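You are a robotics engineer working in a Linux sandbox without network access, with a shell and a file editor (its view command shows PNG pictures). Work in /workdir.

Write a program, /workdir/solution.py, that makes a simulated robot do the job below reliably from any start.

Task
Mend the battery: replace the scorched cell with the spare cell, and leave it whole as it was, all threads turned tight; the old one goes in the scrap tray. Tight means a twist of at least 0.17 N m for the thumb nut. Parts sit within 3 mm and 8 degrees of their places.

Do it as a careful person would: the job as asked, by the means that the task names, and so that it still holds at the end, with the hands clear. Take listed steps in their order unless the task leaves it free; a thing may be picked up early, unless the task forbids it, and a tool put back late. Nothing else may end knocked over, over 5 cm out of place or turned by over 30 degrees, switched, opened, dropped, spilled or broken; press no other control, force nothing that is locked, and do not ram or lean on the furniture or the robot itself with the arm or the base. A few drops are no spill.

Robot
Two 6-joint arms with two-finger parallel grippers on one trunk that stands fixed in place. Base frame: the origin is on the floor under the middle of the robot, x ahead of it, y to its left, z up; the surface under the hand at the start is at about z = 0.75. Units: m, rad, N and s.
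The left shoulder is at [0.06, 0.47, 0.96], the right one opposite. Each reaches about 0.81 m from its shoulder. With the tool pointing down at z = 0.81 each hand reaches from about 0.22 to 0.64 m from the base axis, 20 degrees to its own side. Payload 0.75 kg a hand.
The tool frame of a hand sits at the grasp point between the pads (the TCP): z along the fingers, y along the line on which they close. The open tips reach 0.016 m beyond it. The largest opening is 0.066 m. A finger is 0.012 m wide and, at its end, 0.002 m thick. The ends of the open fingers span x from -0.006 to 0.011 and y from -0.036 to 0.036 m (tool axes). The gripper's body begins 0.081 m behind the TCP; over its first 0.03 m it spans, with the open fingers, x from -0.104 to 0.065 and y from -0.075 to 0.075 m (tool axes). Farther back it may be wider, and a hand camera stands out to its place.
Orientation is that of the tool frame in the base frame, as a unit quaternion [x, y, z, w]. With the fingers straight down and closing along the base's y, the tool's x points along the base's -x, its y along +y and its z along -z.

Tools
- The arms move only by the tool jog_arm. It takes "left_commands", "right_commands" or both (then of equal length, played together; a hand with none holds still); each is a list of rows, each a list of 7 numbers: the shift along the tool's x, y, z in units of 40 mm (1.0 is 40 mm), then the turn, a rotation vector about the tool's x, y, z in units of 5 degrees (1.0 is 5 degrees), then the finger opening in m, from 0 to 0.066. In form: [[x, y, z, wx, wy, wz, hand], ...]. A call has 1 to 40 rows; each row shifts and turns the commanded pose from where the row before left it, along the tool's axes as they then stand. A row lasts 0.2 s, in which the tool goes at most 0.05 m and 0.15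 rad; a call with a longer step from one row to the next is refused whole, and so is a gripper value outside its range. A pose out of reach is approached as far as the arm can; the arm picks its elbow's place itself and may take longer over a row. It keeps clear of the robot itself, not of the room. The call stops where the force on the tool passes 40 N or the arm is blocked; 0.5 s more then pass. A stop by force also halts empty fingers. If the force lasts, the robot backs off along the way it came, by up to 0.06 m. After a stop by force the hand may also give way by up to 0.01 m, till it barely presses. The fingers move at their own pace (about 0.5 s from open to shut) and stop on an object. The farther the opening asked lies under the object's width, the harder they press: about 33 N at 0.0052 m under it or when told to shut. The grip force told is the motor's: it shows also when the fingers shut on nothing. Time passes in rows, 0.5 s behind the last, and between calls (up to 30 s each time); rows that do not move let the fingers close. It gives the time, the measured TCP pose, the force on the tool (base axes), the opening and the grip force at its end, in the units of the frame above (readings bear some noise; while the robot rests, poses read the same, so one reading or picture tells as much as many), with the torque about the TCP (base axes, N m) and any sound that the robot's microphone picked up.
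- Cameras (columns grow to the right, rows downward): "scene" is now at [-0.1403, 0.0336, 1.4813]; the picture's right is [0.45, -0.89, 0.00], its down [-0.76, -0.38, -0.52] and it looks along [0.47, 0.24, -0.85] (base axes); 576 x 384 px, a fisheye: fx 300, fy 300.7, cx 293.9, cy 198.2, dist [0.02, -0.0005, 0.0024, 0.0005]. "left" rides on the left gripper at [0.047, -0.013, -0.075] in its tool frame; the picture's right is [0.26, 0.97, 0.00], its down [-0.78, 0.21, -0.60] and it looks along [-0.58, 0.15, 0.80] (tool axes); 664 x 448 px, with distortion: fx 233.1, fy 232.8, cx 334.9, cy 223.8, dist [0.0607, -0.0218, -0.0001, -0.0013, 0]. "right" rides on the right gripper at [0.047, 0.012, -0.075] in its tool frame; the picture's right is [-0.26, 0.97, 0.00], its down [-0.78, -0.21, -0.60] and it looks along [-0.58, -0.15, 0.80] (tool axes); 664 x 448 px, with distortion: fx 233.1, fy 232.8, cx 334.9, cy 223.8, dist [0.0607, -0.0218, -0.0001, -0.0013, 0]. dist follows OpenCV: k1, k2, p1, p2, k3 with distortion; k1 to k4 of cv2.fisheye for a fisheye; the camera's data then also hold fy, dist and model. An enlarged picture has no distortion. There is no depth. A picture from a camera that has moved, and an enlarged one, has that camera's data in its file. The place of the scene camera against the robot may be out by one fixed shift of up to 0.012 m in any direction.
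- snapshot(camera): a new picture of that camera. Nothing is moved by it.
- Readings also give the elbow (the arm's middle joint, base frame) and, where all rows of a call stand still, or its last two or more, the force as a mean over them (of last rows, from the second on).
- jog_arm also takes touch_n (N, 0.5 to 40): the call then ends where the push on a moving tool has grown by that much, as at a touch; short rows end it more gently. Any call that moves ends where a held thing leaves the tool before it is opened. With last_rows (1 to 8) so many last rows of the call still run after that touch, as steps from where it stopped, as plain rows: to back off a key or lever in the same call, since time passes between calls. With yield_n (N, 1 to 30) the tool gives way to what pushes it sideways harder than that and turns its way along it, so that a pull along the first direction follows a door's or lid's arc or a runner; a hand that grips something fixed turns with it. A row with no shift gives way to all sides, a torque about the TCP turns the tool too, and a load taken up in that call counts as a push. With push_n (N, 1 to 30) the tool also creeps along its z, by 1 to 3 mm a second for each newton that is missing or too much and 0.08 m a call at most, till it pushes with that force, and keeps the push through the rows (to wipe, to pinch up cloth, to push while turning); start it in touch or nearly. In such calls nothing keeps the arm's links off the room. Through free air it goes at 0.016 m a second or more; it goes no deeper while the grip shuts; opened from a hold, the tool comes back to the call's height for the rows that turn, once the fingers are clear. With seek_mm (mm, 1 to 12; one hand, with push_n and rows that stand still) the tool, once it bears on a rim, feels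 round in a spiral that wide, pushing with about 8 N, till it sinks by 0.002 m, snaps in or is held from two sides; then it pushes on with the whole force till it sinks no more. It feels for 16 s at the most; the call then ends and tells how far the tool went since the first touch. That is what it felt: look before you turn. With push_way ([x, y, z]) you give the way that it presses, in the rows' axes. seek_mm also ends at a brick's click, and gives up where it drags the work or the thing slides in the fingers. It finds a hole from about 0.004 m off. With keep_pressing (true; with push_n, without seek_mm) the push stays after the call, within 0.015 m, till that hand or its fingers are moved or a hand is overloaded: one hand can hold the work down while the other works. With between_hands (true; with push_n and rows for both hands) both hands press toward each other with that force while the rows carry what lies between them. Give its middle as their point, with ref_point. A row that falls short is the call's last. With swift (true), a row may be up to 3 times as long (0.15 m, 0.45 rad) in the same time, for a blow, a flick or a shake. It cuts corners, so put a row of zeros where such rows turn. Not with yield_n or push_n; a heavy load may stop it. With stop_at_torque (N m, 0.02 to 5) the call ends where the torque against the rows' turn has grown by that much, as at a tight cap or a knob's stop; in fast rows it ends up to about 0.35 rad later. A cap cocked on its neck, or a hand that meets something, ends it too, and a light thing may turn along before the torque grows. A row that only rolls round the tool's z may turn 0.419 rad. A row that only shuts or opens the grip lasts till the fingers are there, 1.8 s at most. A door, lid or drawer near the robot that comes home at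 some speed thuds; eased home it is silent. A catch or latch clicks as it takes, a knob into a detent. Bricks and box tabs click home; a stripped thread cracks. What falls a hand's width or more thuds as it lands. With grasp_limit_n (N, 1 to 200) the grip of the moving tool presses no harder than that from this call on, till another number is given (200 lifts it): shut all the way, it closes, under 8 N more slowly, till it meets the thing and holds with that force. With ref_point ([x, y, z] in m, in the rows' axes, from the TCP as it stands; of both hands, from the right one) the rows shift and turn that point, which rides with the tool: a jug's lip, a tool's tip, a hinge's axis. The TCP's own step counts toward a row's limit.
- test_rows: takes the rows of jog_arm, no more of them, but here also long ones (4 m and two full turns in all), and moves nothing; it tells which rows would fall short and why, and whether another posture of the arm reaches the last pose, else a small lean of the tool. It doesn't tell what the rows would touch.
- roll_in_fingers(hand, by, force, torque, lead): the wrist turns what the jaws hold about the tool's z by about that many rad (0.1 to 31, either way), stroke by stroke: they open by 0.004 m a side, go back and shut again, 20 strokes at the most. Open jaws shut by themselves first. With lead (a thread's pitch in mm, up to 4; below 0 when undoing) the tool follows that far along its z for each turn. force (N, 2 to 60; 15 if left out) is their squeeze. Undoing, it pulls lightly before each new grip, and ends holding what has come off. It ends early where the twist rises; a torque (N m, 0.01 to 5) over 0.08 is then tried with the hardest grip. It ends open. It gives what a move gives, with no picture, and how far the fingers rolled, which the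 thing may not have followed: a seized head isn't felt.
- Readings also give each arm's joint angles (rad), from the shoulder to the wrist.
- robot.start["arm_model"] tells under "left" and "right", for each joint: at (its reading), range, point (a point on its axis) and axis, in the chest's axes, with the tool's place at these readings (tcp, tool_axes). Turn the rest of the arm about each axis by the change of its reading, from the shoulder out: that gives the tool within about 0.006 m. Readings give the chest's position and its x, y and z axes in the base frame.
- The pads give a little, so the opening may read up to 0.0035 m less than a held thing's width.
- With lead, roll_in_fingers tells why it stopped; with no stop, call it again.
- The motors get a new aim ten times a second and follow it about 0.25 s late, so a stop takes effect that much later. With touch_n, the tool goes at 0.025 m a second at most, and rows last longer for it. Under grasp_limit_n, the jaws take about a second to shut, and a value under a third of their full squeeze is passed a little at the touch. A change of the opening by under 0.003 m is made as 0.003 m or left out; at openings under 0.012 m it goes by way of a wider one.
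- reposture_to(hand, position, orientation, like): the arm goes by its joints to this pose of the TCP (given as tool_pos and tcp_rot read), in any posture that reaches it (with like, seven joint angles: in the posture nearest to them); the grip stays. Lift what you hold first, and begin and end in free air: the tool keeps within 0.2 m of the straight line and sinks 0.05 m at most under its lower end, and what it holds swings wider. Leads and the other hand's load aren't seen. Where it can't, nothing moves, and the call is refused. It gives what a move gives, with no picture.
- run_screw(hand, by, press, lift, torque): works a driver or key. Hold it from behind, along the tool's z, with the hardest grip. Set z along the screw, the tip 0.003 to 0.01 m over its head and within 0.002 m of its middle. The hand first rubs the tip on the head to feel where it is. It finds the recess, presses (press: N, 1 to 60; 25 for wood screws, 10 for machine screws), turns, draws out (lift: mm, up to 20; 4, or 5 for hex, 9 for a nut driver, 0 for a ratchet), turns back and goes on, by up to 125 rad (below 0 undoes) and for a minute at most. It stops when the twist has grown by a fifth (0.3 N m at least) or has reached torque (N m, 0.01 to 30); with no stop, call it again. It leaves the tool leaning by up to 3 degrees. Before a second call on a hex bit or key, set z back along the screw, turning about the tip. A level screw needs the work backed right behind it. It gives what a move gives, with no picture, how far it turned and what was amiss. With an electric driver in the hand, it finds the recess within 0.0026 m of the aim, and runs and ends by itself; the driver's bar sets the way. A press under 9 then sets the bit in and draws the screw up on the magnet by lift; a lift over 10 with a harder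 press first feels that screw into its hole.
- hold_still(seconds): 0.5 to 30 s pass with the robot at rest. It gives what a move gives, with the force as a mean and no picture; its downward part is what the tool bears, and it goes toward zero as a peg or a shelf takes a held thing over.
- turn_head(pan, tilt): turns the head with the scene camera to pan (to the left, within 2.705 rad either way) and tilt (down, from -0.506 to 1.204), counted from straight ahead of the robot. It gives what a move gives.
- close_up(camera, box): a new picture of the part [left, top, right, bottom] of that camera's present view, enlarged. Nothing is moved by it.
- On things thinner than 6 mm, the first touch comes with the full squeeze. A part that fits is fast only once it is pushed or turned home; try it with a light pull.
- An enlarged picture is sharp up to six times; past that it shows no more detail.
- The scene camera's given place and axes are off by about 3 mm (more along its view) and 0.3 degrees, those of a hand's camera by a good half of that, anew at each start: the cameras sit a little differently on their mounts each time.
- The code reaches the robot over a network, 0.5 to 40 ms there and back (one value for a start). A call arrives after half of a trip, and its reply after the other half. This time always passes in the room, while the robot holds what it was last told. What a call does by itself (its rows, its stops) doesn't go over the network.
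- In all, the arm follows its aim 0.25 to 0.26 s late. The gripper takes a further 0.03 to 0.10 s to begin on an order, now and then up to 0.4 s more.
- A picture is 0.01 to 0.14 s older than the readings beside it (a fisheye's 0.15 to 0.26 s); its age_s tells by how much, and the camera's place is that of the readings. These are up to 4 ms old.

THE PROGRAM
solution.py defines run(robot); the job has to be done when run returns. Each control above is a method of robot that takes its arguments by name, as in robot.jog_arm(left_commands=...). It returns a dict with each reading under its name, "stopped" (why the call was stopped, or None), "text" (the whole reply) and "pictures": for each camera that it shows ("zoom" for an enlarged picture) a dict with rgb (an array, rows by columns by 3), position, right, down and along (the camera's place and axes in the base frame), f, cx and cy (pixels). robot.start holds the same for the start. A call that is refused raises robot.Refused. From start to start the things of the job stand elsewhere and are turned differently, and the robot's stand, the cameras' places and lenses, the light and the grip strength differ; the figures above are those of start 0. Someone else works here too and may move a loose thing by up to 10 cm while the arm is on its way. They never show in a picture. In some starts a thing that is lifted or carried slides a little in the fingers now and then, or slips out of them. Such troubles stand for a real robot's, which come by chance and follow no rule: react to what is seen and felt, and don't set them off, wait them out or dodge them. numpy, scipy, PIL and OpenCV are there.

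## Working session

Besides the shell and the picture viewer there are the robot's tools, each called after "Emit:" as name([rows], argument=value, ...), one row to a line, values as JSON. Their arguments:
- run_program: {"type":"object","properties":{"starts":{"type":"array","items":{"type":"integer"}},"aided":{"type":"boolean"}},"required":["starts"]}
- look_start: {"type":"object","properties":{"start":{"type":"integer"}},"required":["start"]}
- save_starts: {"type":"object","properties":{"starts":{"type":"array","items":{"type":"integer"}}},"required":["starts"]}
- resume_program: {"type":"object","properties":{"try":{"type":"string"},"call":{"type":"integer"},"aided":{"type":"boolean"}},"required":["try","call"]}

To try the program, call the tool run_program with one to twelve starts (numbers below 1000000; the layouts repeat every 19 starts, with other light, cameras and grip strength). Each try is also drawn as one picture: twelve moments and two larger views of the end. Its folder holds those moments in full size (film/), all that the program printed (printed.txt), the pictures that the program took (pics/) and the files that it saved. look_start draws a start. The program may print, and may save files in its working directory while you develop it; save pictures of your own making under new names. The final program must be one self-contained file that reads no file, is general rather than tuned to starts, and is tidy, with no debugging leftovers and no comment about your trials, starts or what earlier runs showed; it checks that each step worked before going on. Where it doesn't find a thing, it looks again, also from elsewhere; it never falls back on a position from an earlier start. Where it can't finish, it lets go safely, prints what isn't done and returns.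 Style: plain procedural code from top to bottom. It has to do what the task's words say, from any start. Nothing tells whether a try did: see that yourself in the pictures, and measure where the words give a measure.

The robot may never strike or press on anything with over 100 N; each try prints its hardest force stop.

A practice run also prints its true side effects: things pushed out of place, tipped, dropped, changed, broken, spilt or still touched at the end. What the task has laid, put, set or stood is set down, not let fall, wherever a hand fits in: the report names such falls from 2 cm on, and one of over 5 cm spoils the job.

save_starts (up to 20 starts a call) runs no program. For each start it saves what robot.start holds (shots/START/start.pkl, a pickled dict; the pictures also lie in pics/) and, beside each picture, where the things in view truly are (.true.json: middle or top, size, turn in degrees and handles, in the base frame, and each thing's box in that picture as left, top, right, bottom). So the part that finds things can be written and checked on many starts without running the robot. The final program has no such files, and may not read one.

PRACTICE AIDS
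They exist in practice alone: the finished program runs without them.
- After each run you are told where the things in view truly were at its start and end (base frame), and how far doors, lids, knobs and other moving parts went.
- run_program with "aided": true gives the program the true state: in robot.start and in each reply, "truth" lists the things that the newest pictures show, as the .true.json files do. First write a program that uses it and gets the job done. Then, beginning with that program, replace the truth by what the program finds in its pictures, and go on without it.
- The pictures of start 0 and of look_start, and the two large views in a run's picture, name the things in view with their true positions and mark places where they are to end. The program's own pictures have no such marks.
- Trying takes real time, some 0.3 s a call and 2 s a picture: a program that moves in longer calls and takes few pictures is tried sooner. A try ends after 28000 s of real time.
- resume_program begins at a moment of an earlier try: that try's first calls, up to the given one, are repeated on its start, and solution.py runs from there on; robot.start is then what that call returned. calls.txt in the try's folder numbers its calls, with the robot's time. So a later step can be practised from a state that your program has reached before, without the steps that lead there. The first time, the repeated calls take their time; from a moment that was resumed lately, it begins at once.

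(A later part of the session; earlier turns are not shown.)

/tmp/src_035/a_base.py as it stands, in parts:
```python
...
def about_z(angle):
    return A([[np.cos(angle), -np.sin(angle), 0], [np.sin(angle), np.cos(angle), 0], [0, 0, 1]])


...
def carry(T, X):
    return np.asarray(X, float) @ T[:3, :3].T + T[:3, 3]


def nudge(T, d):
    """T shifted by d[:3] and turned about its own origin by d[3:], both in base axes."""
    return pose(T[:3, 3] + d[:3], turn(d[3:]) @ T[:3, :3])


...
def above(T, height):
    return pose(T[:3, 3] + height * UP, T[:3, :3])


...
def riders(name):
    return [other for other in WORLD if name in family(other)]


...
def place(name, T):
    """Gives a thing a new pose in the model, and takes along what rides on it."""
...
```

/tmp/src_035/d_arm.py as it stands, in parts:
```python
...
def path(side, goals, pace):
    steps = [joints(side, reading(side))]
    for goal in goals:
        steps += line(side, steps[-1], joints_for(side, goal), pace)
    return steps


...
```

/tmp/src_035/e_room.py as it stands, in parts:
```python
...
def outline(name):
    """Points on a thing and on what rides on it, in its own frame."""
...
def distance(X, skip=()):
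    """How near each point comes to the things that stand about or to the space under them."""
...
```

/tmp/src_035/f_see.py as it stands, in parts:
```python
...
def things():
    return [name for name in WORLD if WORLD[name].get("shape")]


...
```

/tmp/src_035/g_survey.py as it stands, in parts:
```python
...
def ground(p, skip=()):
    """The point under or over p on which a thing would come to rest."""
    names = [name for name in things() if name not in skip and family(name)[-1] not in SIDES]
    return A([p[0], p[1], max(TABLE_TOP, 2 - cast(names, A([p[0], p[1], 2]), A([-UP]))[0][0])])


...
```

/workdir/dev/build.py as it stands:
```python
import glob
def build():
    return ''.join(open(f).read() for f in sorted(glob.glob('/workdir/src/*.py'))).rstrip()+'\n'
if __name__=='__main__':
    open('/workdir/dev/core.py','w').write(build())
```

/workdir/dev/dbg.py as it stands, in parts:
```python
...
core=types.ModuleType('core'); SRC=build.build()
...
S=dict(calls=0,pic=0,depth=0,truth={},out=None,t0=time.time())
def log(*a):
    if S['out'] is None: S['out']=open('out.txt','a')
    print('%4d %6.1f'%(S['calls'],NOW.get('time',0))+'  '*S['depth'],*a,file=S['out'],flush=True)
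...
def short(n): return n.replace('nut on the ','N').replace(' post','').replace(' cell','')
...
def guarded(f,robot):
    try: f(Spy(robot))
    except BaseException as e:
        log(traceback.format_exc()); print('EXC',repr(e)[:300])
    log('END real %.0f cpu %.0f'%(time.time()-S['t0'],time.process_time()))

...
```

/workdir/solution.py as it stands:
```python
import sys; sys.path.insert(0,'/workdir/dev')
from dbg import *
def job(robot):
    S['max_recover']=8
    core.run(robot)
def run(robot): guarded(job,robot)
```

View /workdir/runs/035_start213/film.png

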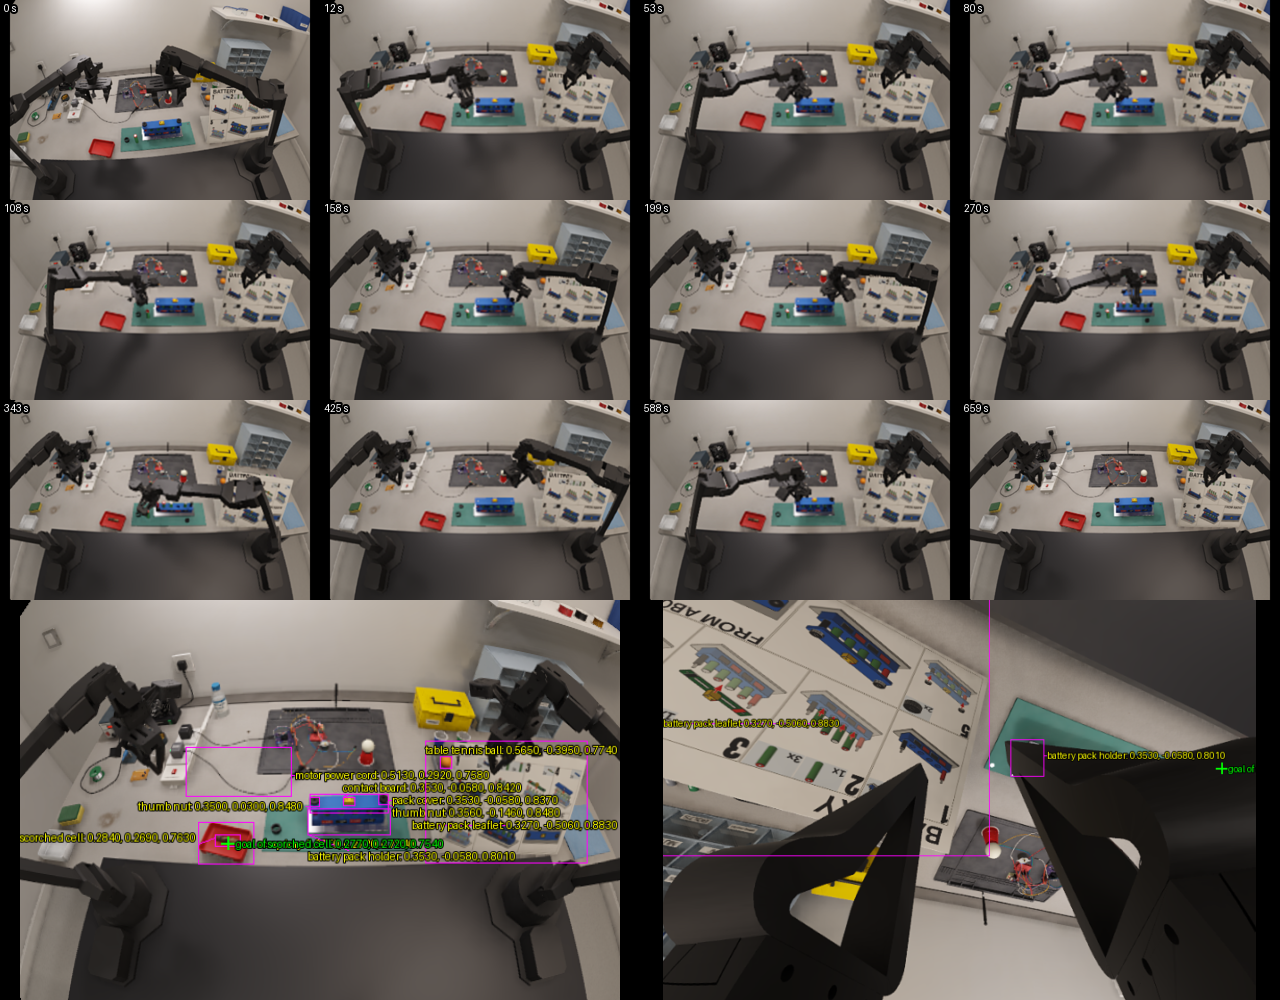

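```bash
cd /workdir && sed -n 712,760p runs/035_start211/out.txt | cut -c1-220; sed -n 738,743p runs/035_start211/calls.txt | cut -c1-300; ls runs/035_start211/pics | tail -22 | tr '\n' ' '
```

```text
 741 1108.6     travel left (256.6 332.3 1090.0 yaw -35 lean -0 q [-34 -10  95  -2  94   3])
 742 1113.6       move left 5 miss [ 5.9 -0.9  8.2 -0.4 -0.3  0.1] F [ 5.7 -4.9  3.1] Tz -0.02 gap 14.8 
 744 1113.6     guess#162 mat True (430.3 -28.3 756.0 | z-axis az -173 pol 0.0, x az -0.5) mat 258/283 TRIED 253/283
 744 1113.6     guess#163 holder True (457.9 -58.9 756.0 | z-axis az -6 pol 0.0, x az -0.3) holder 572/631 first 10/12 second 9/11 fourth 11/12 board 3/29 cover 67/78 Nred 60/60 Nblack 60/60 spare 9/11 TRIED 800/904
 744 1113.6     guess#164 tray True (371.7 272.9 750.0 | z-axis az -140 pol 0.0, x az 84.3) tray 46/46 TRIED 46/46
 744 1113.6 ROOM nut on the red post left [ -25.  -113.9   18.1]
 744 1113.6 REACH left nut on the red post
 744 1113.6   travel left (455.8 28.2 903.6 yaw 18 lean -25 q [-55  62  31  22  79 -73])
 745 1119.7     move left 5 miss [-3.1 -2.7 -0.9 -0.2 -0.3 -0.4] F [-10.1  15.8  -2.1] Tz 0.03 gap 40.2 
 746 1119.7   look#165 left d [-2.6 -0.8  0.1 -0.1  0.2 -1.3] holder[-9.4  1.5  0.   0.  -0.  -1.3] Nred[-0.2 -0.2 -0.5  0.1  0.  -0. ] | mat 128/130 holder 28/28 board 41/44 cover 41/44 Nred 89/92 tray 26/33
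 747 1121.0   move left 1 miss [-0.  -2.3 -0.2 -0.3  0.1  0.1] F [  9.6 -13.8  -0.5] Tz 0.02 gap 40.2 
 748 1121.0   look#166 left d [-0.1  0.2 -0.   0.  -0.2 -0. ]  | mat 129/132 holder 30/34 board 47/50 cover 42/46 Nred 93/95 tray 28/34
 749 1123.0   move left 2 miss [-0.2  0.4  2.7 -0.1 -0.2  0.3] F [ 1.3 -2.9  4.1] Tz 0.01 gap 40.2 {'pace': 0.008}
 751 1123.0   look#167 left d [-0.5 -0.4 -0.1  0.  -0.2 -0.2] holder[-0.8 -0.2  0.   0.   0.  -0.2] Nred[-0.4 -0.2  0.6  0.1 -0.1 -0. ] | mat 135/137 holder 94/105 board 88/90 cover 38/49 Nred 190/191 tray 23/31
 752 1124.4   move left 1 miss [ 0.   0.9  0.1  0.1 -0.1  0.3] F [-9.7 15.  -1.7] Tz -0.01 gap 40.2 {'pace': 0.01}
 753 1125.3   move left 1 miss [-1.  -0.3  0.2 -0.2  0.1  0. ] F [-1.9  2.   0.3] Tz -0.00 gap 40.2 {'pace': 0.01}
 754 1126.2   move left 1 miss [-0.4 -0.1  0.1 -0.  -0.  -0. ] F [-2.6  1.9  1.9] Tz -0.00 gap 40.2 {'pace': 0.01}
 756 1128.1 grip left 0 F [ 3.7 -4.8  0.6] Tz -0.02 gap 23.8
 756 1128.1 TIGHTEN left nut on the red post
 756 1128.1   ROOM nut on the red post left [ -20.  -114.5   17.5]
 757 1141.8     move left 20 miss [ 2.2  0.1  1.9 -0.1 -0.2  0.1] F [-12.9  10.4   0.6] Tz -0.10 gap 23.8 {'touching': True, 'stop_at_torque': 0.13}
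 757 1141.8   sweep -20 17 -> -114 miss [ 1.8  0.3  0.4 -0.1 -0.2  0.1] F [-12.9  10.4   0.6] Tz -0.10 gap 23.8 h 1.4 pack (447.5 -57.5 756.0 | z-axis az -9 pol 0.0, x az -1.9) {'stop_at_torque': 0.13}
 758 1142.8   grip left 0.04 F [-6.2  4.3  1.1] Tz -0.04 gap 39.8
 759 1150.3     move left 20 miss [-1.8  0.9 -0.3 -0.   0.  -0.5] F [-10.5  14.7  -0.6] Tz 0.01 gap 39.8 {'touching': False}
 759 1150.3   sweep -20 -114 -> 18 miss [-1.8  0.9 -0.3 -0.   0.  -0.5] F [-10.5  14.7  -0.6] Tz 0.01 gap 39.8 h 1.0 pack (447.5 -57.5 756.0 | z-axis az -9 pol 0.0, x az -1.9) 
 761 1150.3   look#168 left d [-0.4  0.4 -0.4  0.1 -0.1  0. ] Nred[-0.6 -0.2 -0.1  0.1 -0.1  0. ] | mat 114/120 holder 133/142 board 60/73 cover 37/50 Nred 190/191 tray 26/33
 762 1151.7   move left 1 miss [ 0.2  1.1 -1.4  0.3  0.1  0.1] F [-3.4  2.6  1.4] Tz -0.03 gap 39.8 {'pace': 0.01}
 763 1152.6   move left 1 miss [-0.8  0.4  2.1 -0.3 -0.1 -0.4] F [ 12.6 -17.6  -0.7] Tz -0.02 gap 39.8 {'pace': 0.01}
 764 1153.6   move left 1 miss [-0.6  1.2 -1.1  0.2  0.2  0.2] F [-10.9  14.    0. ] Tz -0.02 gap 39.8 {'pace': 0.01}
 765 1154.5   move left 1 miss [ 0.4  0.2  1.2 -0.1 -0.1 -0.2] F [-10.6  14.5  -0.5] Tz -0.01 gap 39.8 {'pace': 0.01}
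 767 1156.3   grip left 0 F [ 5.1 -7.  -0.6] Tz -0.06 gap 23.4
 768 1156.3       STOPPED jog_arm stopped in row 8 (left hand): the torque grew by the amount asked; the commanded pose is now the measured one
 768 1160.3     move left 20 miss [ -0.2  -2.    2.5   0.4  -0.2 100.5] F [-1.5  1.9  1.5] Tz 0.17 gap 23.4 {'touching': True, 'stop_at_torque': 0.13}
 768 1160.3   sweep -20 18 -> -114 miss [ -0.7  -1.7   1.    0.4  -0.2 100.5] F [-1.5  1.9  1.5] Tz 0.17 gap 23.4 h 0.9 pack (447.8 -57.7 756.0 | z-axis az -11 pol 0.0, x az -2.1) {'stop_at_torque': 0.13}
 769 1161.5     move left 1 miss [ 5.6 -1.6  2.7  0.1 -0.3  1.4] F [0.6 2.7 0.8] Tz -0.03 gap 23.4 {'touching': True}
 769 1161.5   sweep -20 -14 -> -19 miss [ 5.2 -1.4  1.2  0.1 -0.3  1.4] F [0.6 2.7 0.8] Tz -0.03 gap 23.4 h 0.5 pack (447.8 -57.7 756.0 | z-axis az -11 pol 0.0, x az -2.1) 
 770 1162.6     move left 1 miss [ 8.3 -2.3  3.1  0.1 -0.4  1.6] F [ 9.1 -8.1  2.2] Tz -0.09 gap 23.4 {'touching': True}
 770 1162.6   sweep -20 -19 -> -24 miss [ 7.9 -2.   1.6  0.1 -0.4  1.6] F [ 9.1 -8.1  2.2] Tz -0.09 gap 23.4 h 0.5 pack (447.8 -57.7 756.0 | z-axis az -11 pol 0.0, x az -2.1) 
 771 1163.7     move left 1 miss [ 8.2 -2.3  3.  -0.1 -0.6  1.6] F [10.3 -8.7  1. ] Tz -0.16 gap 23.4 {'touching': True}
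 771 1163.7   sweep -20 -24 -> -29 miss [ 7.8 -2.1  1.5 -0.1 -0.6  1.6] F [10.3 -8.7  1. ] Tz -0.16 gap 23.4 h 0.5 pack (447.8 -57.7 756.0 | z-axis az -11 pol 0.0, x az -2.1) 
 772 1164.8     move left 1 miss [ 8.3 -2.5  3.  -0.2 -0.4  1.7] F [10.4 -7.4  0.4] Tz -0.17 gap 23.4 {'touching': True}
 772 1164.8   sweep -20 -29 -> -34 miss [ 7.9 -2.2  1.5 -0.2 -0.4  1.7] F [10.4 -7.4  0.4] Tz -0.17 gap 23.4 h 0.5 pack (447.8 -57.7 756.0 | z-axis az -11 pol 0.0, x az -2.1) 
 773 1166.0     move left 1 miss [ 8.3 -2.7  3.  -0.2 -0.3  2.3] F [10.2 -6.3  1. ] Tz -0.29 gap 23.4 {'touching': True}
 773 1166.0   sweep -20 -34 -> -39 miss [ 7.9 -2.5  1.5 -0.2 -0.3  2.3] F [10.2 -6.3  1. ] Tz -0.29 gap 23.4 h 0.5 pack (447.8 -57.7 756.0 | z-axis az -11 pol 0.0, x az -2.1) 
 774 1167.1     move left 1 miss [ 8.9 -2.7  2.7 -0.2 -0.   2.1] F [ 6.7 -3.3  3.2] Tz -0.23 gap 23.4 {'touching': True}
 774 1167.1   sweep -20 -39 -> -44 miss [ 8.4 -2.5  1.2 -0.2 -0.   2.1] F [ 6.7 -3.3  3.2] Tz -0.23 gap 23.4 h 0.5 pack (447.8 -57.7 756.0 | z-axis az -11 pol 0.0, x az -2.1) 
 775 1168.2     move left 1 miss [ 9.9 -3.2  2.9 -0.5 -0.2  2.5] F [11.6 -8.3 -0.1] Tz -0.36 gap 23.4 {'touching': True}
 775 1168.2   sweep -20 -44 -> -49 miss [ 9.4 -2.9  1.4 -0.5 -0.2  2.5] F [11.6 -8.3 -0.1] Tz -0.36 gap 23.4 h 0.5 pack (447.8 -57.7 756.0 | z-axis az -11 pol 0.0, x az -2.1) 
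 776 1169.3     move left 1 miss [10.  -3.4  2.9 -0.6 -0.3  2.2] F [11.3 -8.2 -0.4] Tz -0.33 gap 23.8 {'touching': True}
738 1105.8 s jog_arm
739 1106.8 s jog_arm
740 1107.7 s jog_arm
741 1108.6 s jog_arm
742 1113.6 s jog_arm
743 1113.6 s snapshot
786_zoom.json 786_zoom.png 793_scene.json 793_scene.png 794_zoom.json 794_zoom.png 796_left.json 796_left.png 798_left.json 798_left.png 800_left.json 800_left.png 801_zoom.json 801_zoom.png 810_left.json 810_left.png 811_zoom.json 811_zoom.png 833_left.json 833_left.png 834_zoom.json 834_zoom.png 
```

```bash
cd /workdir && sed -n 1,30p dev/ov.py; ls runs/035_start211/pics | tail -32 | head -12 | tr '\n' ' '; grep -n "look#1[4-6][0-9]" runs/035_start211/out.txt | cut -c1-200 | sed -n 8,22p; python dev/ov.py 035_start211 2 640 160_0 160_1 161_0 161_1
```

```text
import sys,glob,cv2; sys.path.insert(0,'/workdir/dev'); import lib
# usage: ov.py run cols w n[_i] ...
run,cols,w=sys.argv[1],int(sys.argv[2]),int(sys.argv[3]); F=[]
for a in sys.argv[4:]:
    r=run
    if ':' in a: r,a=a.split(':')
    n,_,i=a.partition('_'); F+=sorted(glob.glob('/workdir/runs/%s/ov/%03d_%s.jpg'%(r,int(n),i or '*')))
lib.montage([cv2.imread(f)[...,::-1] for f in F],cols,'/workdir/pics/m.png',size=(w,int(w*448/664)),labels=[f.split('/')[-3][4:]+' '+f.split('/')[-1][:-4] for f in F])
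766_left.json 766_left.png 767_zoom.json 767_zoom.png 777_left.json 777_left.png 778_zoom.json 778_zoom.png 785_left.json 785_left.png 786_zoom.json 786_zoom.png 610: 637  871.7   look#147 left d [-1.3 -1.3  0.4  0.4 -0.3 -0.6] holder[-2.3 -1.7  0.   0.  -0.  -0.6] | mat 123/123 holder 132/147 board 94/102 cover 36/54 Nred 187/187 tray 32/32
615: 643  884.1   look#148 left d [ 1.1 -0.7 -0.2 -0.4  0.4  0.6] holder[ 2.3 -1.   0.   0.   0.   0.4] Nred[-0.3  0.  -0.4  0.5  1.1 -0. ] | mat 70/70 holder 130/170 board 16/22 cover 84/85 Nred 126/
619: 647  893.4   look#149 left d [-1.6  0.6  0.3  0.4 -0.3 -0.6] holder[-2.6  0.7  0.   0.  -0.  -0.6] | mat 121/121 holder 125/146 board 66/100 cover 40/57 Nred 191/193 tray 33/33
625: 654  906.5   look#150 left d [ 1.7  1.  -0.5 -0.3  0.1  0.6] holder[2.3 1.2 0.  0.  0.  0.6] Nred[-0.2  0.1 -0.2  0.6  0.7 -0. ] | mat 71/72 holder 125/163 board 16/22 cover 81/85 Nred 120/127
629: 658  915.6   look#151 left d [-1.8 -0.9  0.4  0.2  0.  -0.8] holder[-2.3 -1.2  0.   0.  -0.  -0.5] | mat 119/121 holder 132/148 board 98/104 cover 40/57 Nred 189/190 tray 31/31
638: 667  935.8   look#152 left d [-0.   0.2  0.3  0.  -0.3  0.1] holder[ 0.8  0.5  0.   0.  -0.  -0.1] | mat 120/120 holder 132/148 board 65/100 cover 40/59 Nred 190/192 tray 30/30
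645: 674  955.0   look#153 left d [-0.3  0.3 -0.5 -0.2  0.1 -0. ]  | mat 121/121 holder 130/148 board 50/100 cover 41/57 Nred 191/193 tray 30/30
652: 681  973.3   look#154 left d [-0.3 -0.3  0.4  0.2 -0.1 -0.1]  | mat 123/123 holder 133/147 board 70/99 cover 37/55 Nred 190/190 tray 31/31
661: 690  993.5   look#155 left d [-0.3  0.4  0.2 -0.2 -0.  -0.2]  | mat 120/120 holder 132/147 board 70/98 cover 35/56 Nred 188/191 tray 26/26
669: 698 1014.8   look#156 left d [-0.1  0.2 -0.1 -0.  -0.1  0.1]  | mat 120/121 holder 134/153 board 52/102 cover 38/58 Nred 191/192 tray 29/29
677: 709 1035.4     look#157 left d [-0.3 -0.3 -0.2  0.1  0.  -0.1]  | mat 119/120 holder 128/147 board 95/101 cover 39/58 Nred 187/190 tray 28/28
678: 709 1035.4   look#158 left d [-0.3 -0.6 -0.1  0.2 -0.2  0.1] Nred[-0.5 -0.1 -0.   0.  -0.1 -0. ] | mat 119/120 holder 128/147 board 95/101 cover 39/58 Nred 187/190 tray 28/28
687: 718 1060.0   look#159 left d [-1.   1.1  0.5 -0.   0.  -0.3]  | mat 121/123 holder 130/149 board 45/98 cover 35/57 Nred 186/189 tray 31/31
697: 728 1081.2   look#160 left d [-0.5 -0.  -0.7  0.1 -0.1 -0.1] holder[ 0.8  0.5  0.  -0.  -0.  -0.4] | mat 114/121 holder 136/152 board 63/102 cover 37/59 Nred 190/192 tray 27/27
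705: 736 1103.4   look#161 left d [2.7 0.3 0.2 0.  0.2 1.3] holder[4.1 0.4 0.  0.  0.  1.6] | mat 119/119 holder 131/151 board 64/95 cover 37/57 Nred 187/190 tray 7/7
```

View /workdir/pics/m.png

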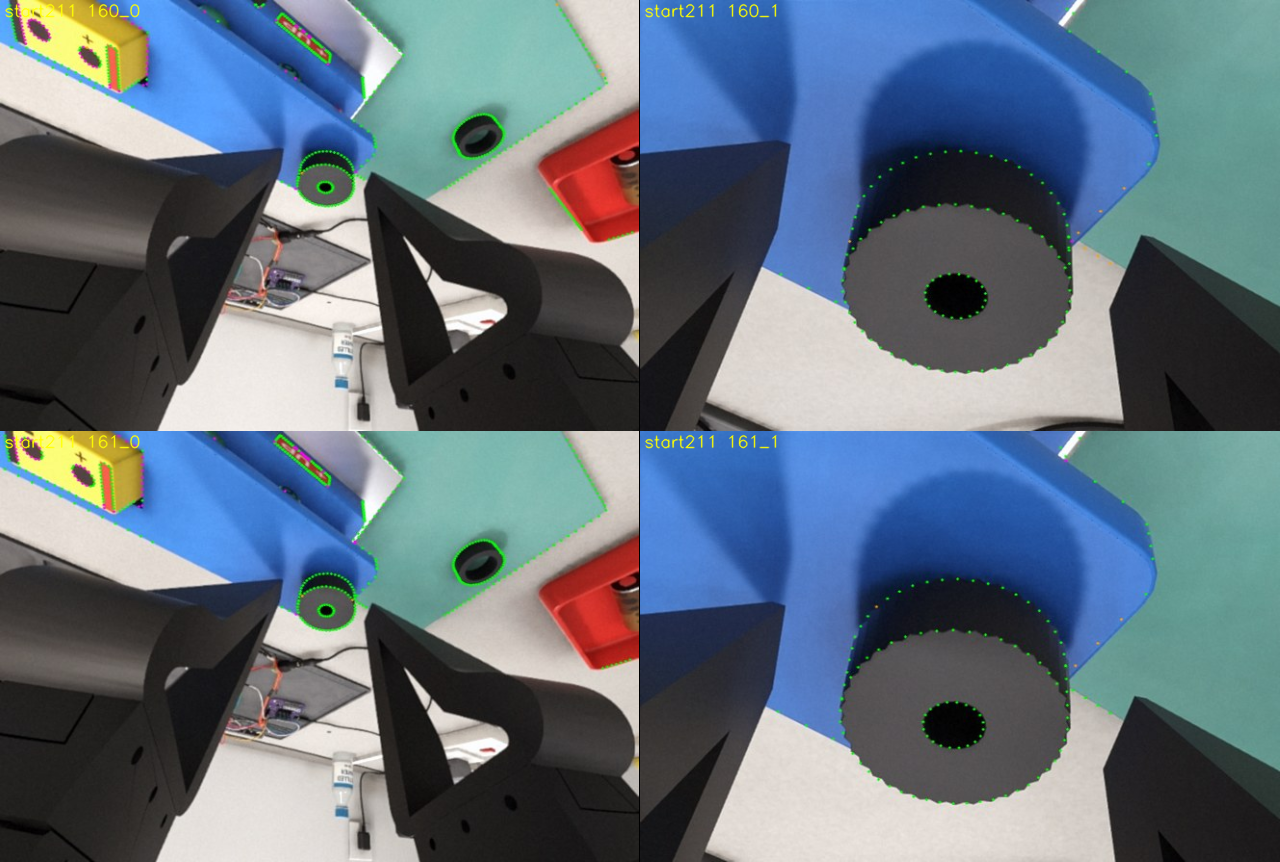

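```bash
cd /workdir; cat dev/sol_trouble.py; sed -n 1,93p dev/dbg.py | cut -c1-260
```

```text
import sys; sys.path.insert(0,'/workdir/dev')
from dbg import *
import json
N=int(os.getcwd().split('start')[-1].split('_')[0]); RUN=int(os.getcwd().split('/')[-1][:3]); rng=np.random.default_rng(N+1000*RUN)
MODE=json.load(open('/workdir/dev/modes.json'))[str(N)]
D=dict(arm=None,dropped=set(),step=0)
_play,_lift,_persist=core.play,core.lift,core.persist
def lift(way,name):
    kind=WORLD[name]['kind']; D['arm']=None
    if kind in MODE['kinds'] and D['step'] not in D['dropped']:
        in_pack=np.linalg.norm((at(name)-at('holder'))[:2,3])<0.1 and at(name)[2,3]>0.793 
        if rng.random()<MODE.get('p',1): D['arm']=('lift' if in_pack and rng.random()<0.6 else 'carry',name)
    D['in_lift']=True
    try: return _lift(way,name)
    finally: D['in_lift']=False
def play(side,rows,**k):
    a=D['arm']
    if a and a[1] in load(side) and len(rows)>=4 and (a[0]=='lift')==bool(D.get('in_lift')):
        n=len(rows)-int(rng.random()<0.5) if a[0]=='lift' else int(rng.integers(1,len(rows)+1))
        _play(side,rows[:n],**k); log('DROP',a,n,'of',len(rows),desc(at(a[1])))
        D['arm']=None; D['dropped'].add(D['step'])
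        ARMS[side]['gap']=WIDTH[WORLD[a[1]]['kind']]+0.008; _play(side,[]); ARMS[side]['gap']=0; _play(side,[np.zeros(6)]*3)
        ARMS[side]['aim']=reading(side); NOW['stopped']='dropped'
        raise Mishap('dropped')
    return _play(side,rows,**k)
def persist(step,args):
    D['step']+=1; return _persist(step,args)
core.play,core.lift,core.persist=play,lift,persist
def on_and_off(nut):
    side=core.bring(nut,lambda:[('holder',core.on_its_stud(nut,THREAD),0)])
    core.lift((side,core.turning_room(nut,at(nut))[1]),nut); core.put_aside(nut)
def again(nut):
    if WORLD[nut]['on']=='holder' or D['step'] in D['dropped']: core.take_off(nut)
    else: on_and_off(nut)
def job(robot):
    S['max_recover']=14
    if MODE.get('loop'):
        nut=list(NUTS)[MODE['loop']-1]
        core.STEPS[:]=[core.STEPS[0],('off',core.take_off,[nut])]+[('again',again,[nut])]*7
    core.run(robot)
def run(robot): guarded(job,robot)
"""Development wrapper: logging, overlays, truth comparison, checkpoints."""
import os, sys, pickle, time, traceback
import numpy as np, cv2
sys.path.insert(0,'/workdir/dev')
import build, types
core=types.ModuleType('core'); SRC=build.build()
open('core_used.py','w').write(SRC) if 'runs' in os.getcwd() else None
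exec(compile(SRC,'core_used.py','exec'),core.__dict__)
globals().update({k:v for k,v in core.__dict__.items() if not k.startswith('__')})
np.set_printoptions(precision=1,suppress=True,linewidth=220)
U=np.repeat([MM,DEG],3)
S=dict(calls=0,pic=0,depth=0,truth={},out=None,t0=time.time())
def log(*a):
    if S['out'] is None: S['out']=open('out.txt','a')
    print('%4d %6.1f'%(S['calls'],NOW.get('time',0))+'  '*S['depth'],*a,file=S['out'],flush=True)
class Spy:
    def __init__(s,r): s.r=r; s.start=r.start; s.Refused=r.Refused
    def __getattr__(s,n):
        f=getattr(s.r,n)
        def g(**k):
            r=f(**k); S['calls']+=1
            for t in r.get('truth') or []: S['truth'][t['name']+('' if t['name'] not in('thumb nut','lithium cell') else str(round(t['centre'][1],2)))]=t
            if r.get('truth'): S['last_truth']=r['truth']
            if 'seek_mm' in k: log('SEEK',r['text'][:420].replace('\n',' / '))
            if r.get('stopped'): log('STOPPED',n,r['stopped'])
            snd=[l for l in r['text'].split('\n') if 'sound' in l.lower() or 'heard' in l.lower()]
            if snd: log('SOUND',snd)
            return r
        return g
def overlay(view,scale=1):
    im=cv2.resize(np.clip(view['rgb'],0,255).astype(np.uint8),None,fx=scale,fy=scale,interpolation=cv2.INTER_CUBIC)
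    if 'lines' not in view: return im
    l=view['lines']; u=l['u']+(l['miss']*l['grain'])[:,None]*l['n']
    for p,f,m in zip(u,l['found'],l['miss']):
        c=(0,255,0) if f and abs(m)<2 else (255,160,0) if f else (255,0,255)
        cv2.circle(im,tuple(np.round(((p+0.5)*scale-0.5)*16).astype(int).tolist()),12,c,-1,cv2.LINE_AA,4)
    return im
def poses(): return {k:dict({j:x for j,x in v.items() if j not in('shape','T')},T=v['T'].copy(),on=v.get('on'),kind=v.get('kind'),col=v['shape'][0]['colour'] if v.get('shape') else None) for k,v in WORLD.items()}
def keep(views,tag=''):
    os.makedirs('ov',exist_ok=True); n=S['pic']; S['pic']+=1
    for i,v in enumerate(views):
        cv2.imwrite('ov/%03d_%d.jpg'%(n,i),overlay(v)[...,::-1],[cv2.IMWRITE_JPEG_QUALITY,88])
    vs=[dict({k:x for k,x in v.items() if k not in('lines','free')},rgb=cv2.imencode('.png',np.clip(v['rgb']+0.5,0,255).astype(np.uint8))[1]) for v in views]
    pickle.dump(dict(views=vs,world=poses(),before=S.get('before'),tag=tag,now={k:v for k,v in NOW.items() if k.startswith(('left_','right_'))},truth=S.get('last_truth')),open('ov/%03d.pkl'%n,'wb'))
    return n
def wrap(name,before=None,after=None):
    f=getattr(core,name)
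    def g(*a,**k):
        ctx=before(*a,**k) if before else None
        S['depth']+=1
        try: r=f(*a,**k)
        finally: S['depth']-=1
        if after: after(r,ctx,*a,**k)
        return r
    setattr(core,name,g); globals()[name]=g
def desc(T):
    z=T[:3,2]; return '(%.1f %.1f %.1f | z-axis az %.0f pol %.1f, x az %.1f)'%(*(T[:3,3]/MM),heading(z)/DEG,np.arccos(np.clip(z[2],-1,1))/DEG,heading(T[:3,0])/DEG)
def hdesc(side,T):
    return '(%.1f %.1f %.1f yaw %.0f lean %.0f q %s)'%(*(T[:3,3]/MM),heading(np.cross(T[:3,1],UP))/DEG,np.arcsin(np.clip(T[2,0],-1,1))/DEG,np.round(joints_for(side,T)/DEG).astype(int))
def short(n): return n.replace('nut on the ','N').replace(' post','').replace(' cell','')
def fit_after(r,ctx,views,*a,**k):
    S['views']=views
    if len(a)>2 and len(a[2])>1: S.setdefault('tried',[]).append(np.sum(list(r.values()),0))
wrap('fit',None,fit_after)
def look_before(side,*a,**k):
    S['before']=poses(); return S['before']
def rel(W,n): return inv(W[W[n]['on']]['T'])@W[n]['T'] if W[n]['on'] else W[n]['T']
def look_after(r,ctx,side,free=None,*a,**k):
    n=keep(S['views'],side); W=poses()
    D={m:between(rel(ctx,m),rel(W,m))/U for m in things()}
    ch=' '.join('%s%s'%(short(m),np.round(d,1)) for m,d in D.items() if np.abs(d).max()>0.5)
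    log('look#%d'%n,side,'d',np.round(between(ctx[side]['T'],at(side))/U,1),ch,'|',' '.join('%s %d/%d'%(short(m),*c) for m,c in r.items() if c[1]>3))
wrap('look',look_before,look_after)
def bg_after(r,ctx,view,name,*a,**k):
    views=[view]
    c=core.fit(views,riders(name),{name:[1e-3]*6},(3,)) if r else {}
    log('guess#%d'%keep(views,name),name,bool(r),desc(at(name)),' '.join('%s %d/%d'%(short(m),*x) for m,x in c.items()),'TRIED',*['%d/%d'%tuple(x) for x in ctx])
def bg_before(*a,**k): S['tried']=[]; return S['tried']
wrap('best_guess',bg_before,bg_after)
def state(side):
    return 'F %s Tz %.2f gap %.1f'%(A(NOW[side+'_contact_force']),A(NOW[side+'_wrist_torque'])@reading(side)[:3,2],NOW[side+'_finger_gap']/MM)
wrap('move',None,lambda r,c,side,*g,**k: log('move',side,len(g),'miss',between(g[-1],at(side))/U,state(side),k or ''))
wrap('travel',lambda side,g:log('travel',side,hdesc(side,g)))
wrap('grip',None,lambda r,c,side,gap: log('grip',side,gap,state(side)))
wrap('plan',lambda *a:time.process_time(),lambda r,c,name,goals: log('PLAN',name,len(goals),r[0][0],'from',hdesc(r[0][0],at(name)@r[1]),'to',r[2],hdesc(r[0][0],at(r[2])@r[3]@r[1]),r[4],'cpu %.1f'%(time.process_time()-c)))
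def checkpoint(tag):
    st=dict(world=poses(),kinds={k:(v.get('kind'),v['shape'][0]['colour'] if v.get('shape') else None) for k,v in WORLD.items()},arms=ARMS,calls=S['calls'],
            now={k:v for k,v in NOW.items() if k not in('robot','pictures','text','truth')})
    pickle.dump(st,open('cp_%s.pkl'%tag,'wb')); log('CHECKPOINT',tag,'calls',S['calls'])
def restore(path,robot=None):
    st=pickle.load(open(path,'rb')); ARMS.update(st['arms']); NOW.update(st['now']); S['calls']=st['calls']
    set_world(st['world'],st['kinds'])
    if robot: NOW['robot']=robot; note(robot.start)
```

```bash
cd /workdir && cat > dev/sol_move.py <<'E'
import sys; sys.path.insert(0,'/workdir/dev')
from dbg import *
N=int(os.getcwd().split('start')[-1].split('_')[0]); RUN=int(os.getcwd().split('/')[-1][:3]); rng=np.random.default_rng(N+1000*RUN)
_persist=core.persist
def displace(name):
    T=at(name); X=outline(name)
    for _ in range(200):
        d=about_z(rng.uniform(0,7))[:,0]*rng.uniform(0.02,0.1)
        T2=nudge(T,np.r_[d,0,0,rng.normal()*8*DEG])
        g0,g1=core.ground(T[:3,3],set(things())-{'mat'}),core.ground(T2[:3,3],set(things())-{'mat'})
        if name!='holder': T2=above(T2,g1[2]-g0[2])
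        if distance(carry(T2,X),riders(name)+['mat','room for the lid']).min()>0.012:
            place(name,T2); log('DISPLACE',name,d/MM); print('displaced',short(name),np.round(d[:2]/MM)); return
def persist(step,args):
    n=step.__name__; name=None
    if n=='scrap_the_old_cell': name='tray'
    elif n in('put_in','put_on'): name=args[0]
    elif n=='take_off' and rng.random()<0.3: name='holder'
    if name and rng.random()<0.6: displace(name)
    return _persist(step,args)
core.persist=persist
def job(robot):
    S['max_recover']=14
    core.run(robot)
def run(robot): guarded(job,robot)
E
cp dev/sol_move.py solution.py
```

```text
(no output)
```

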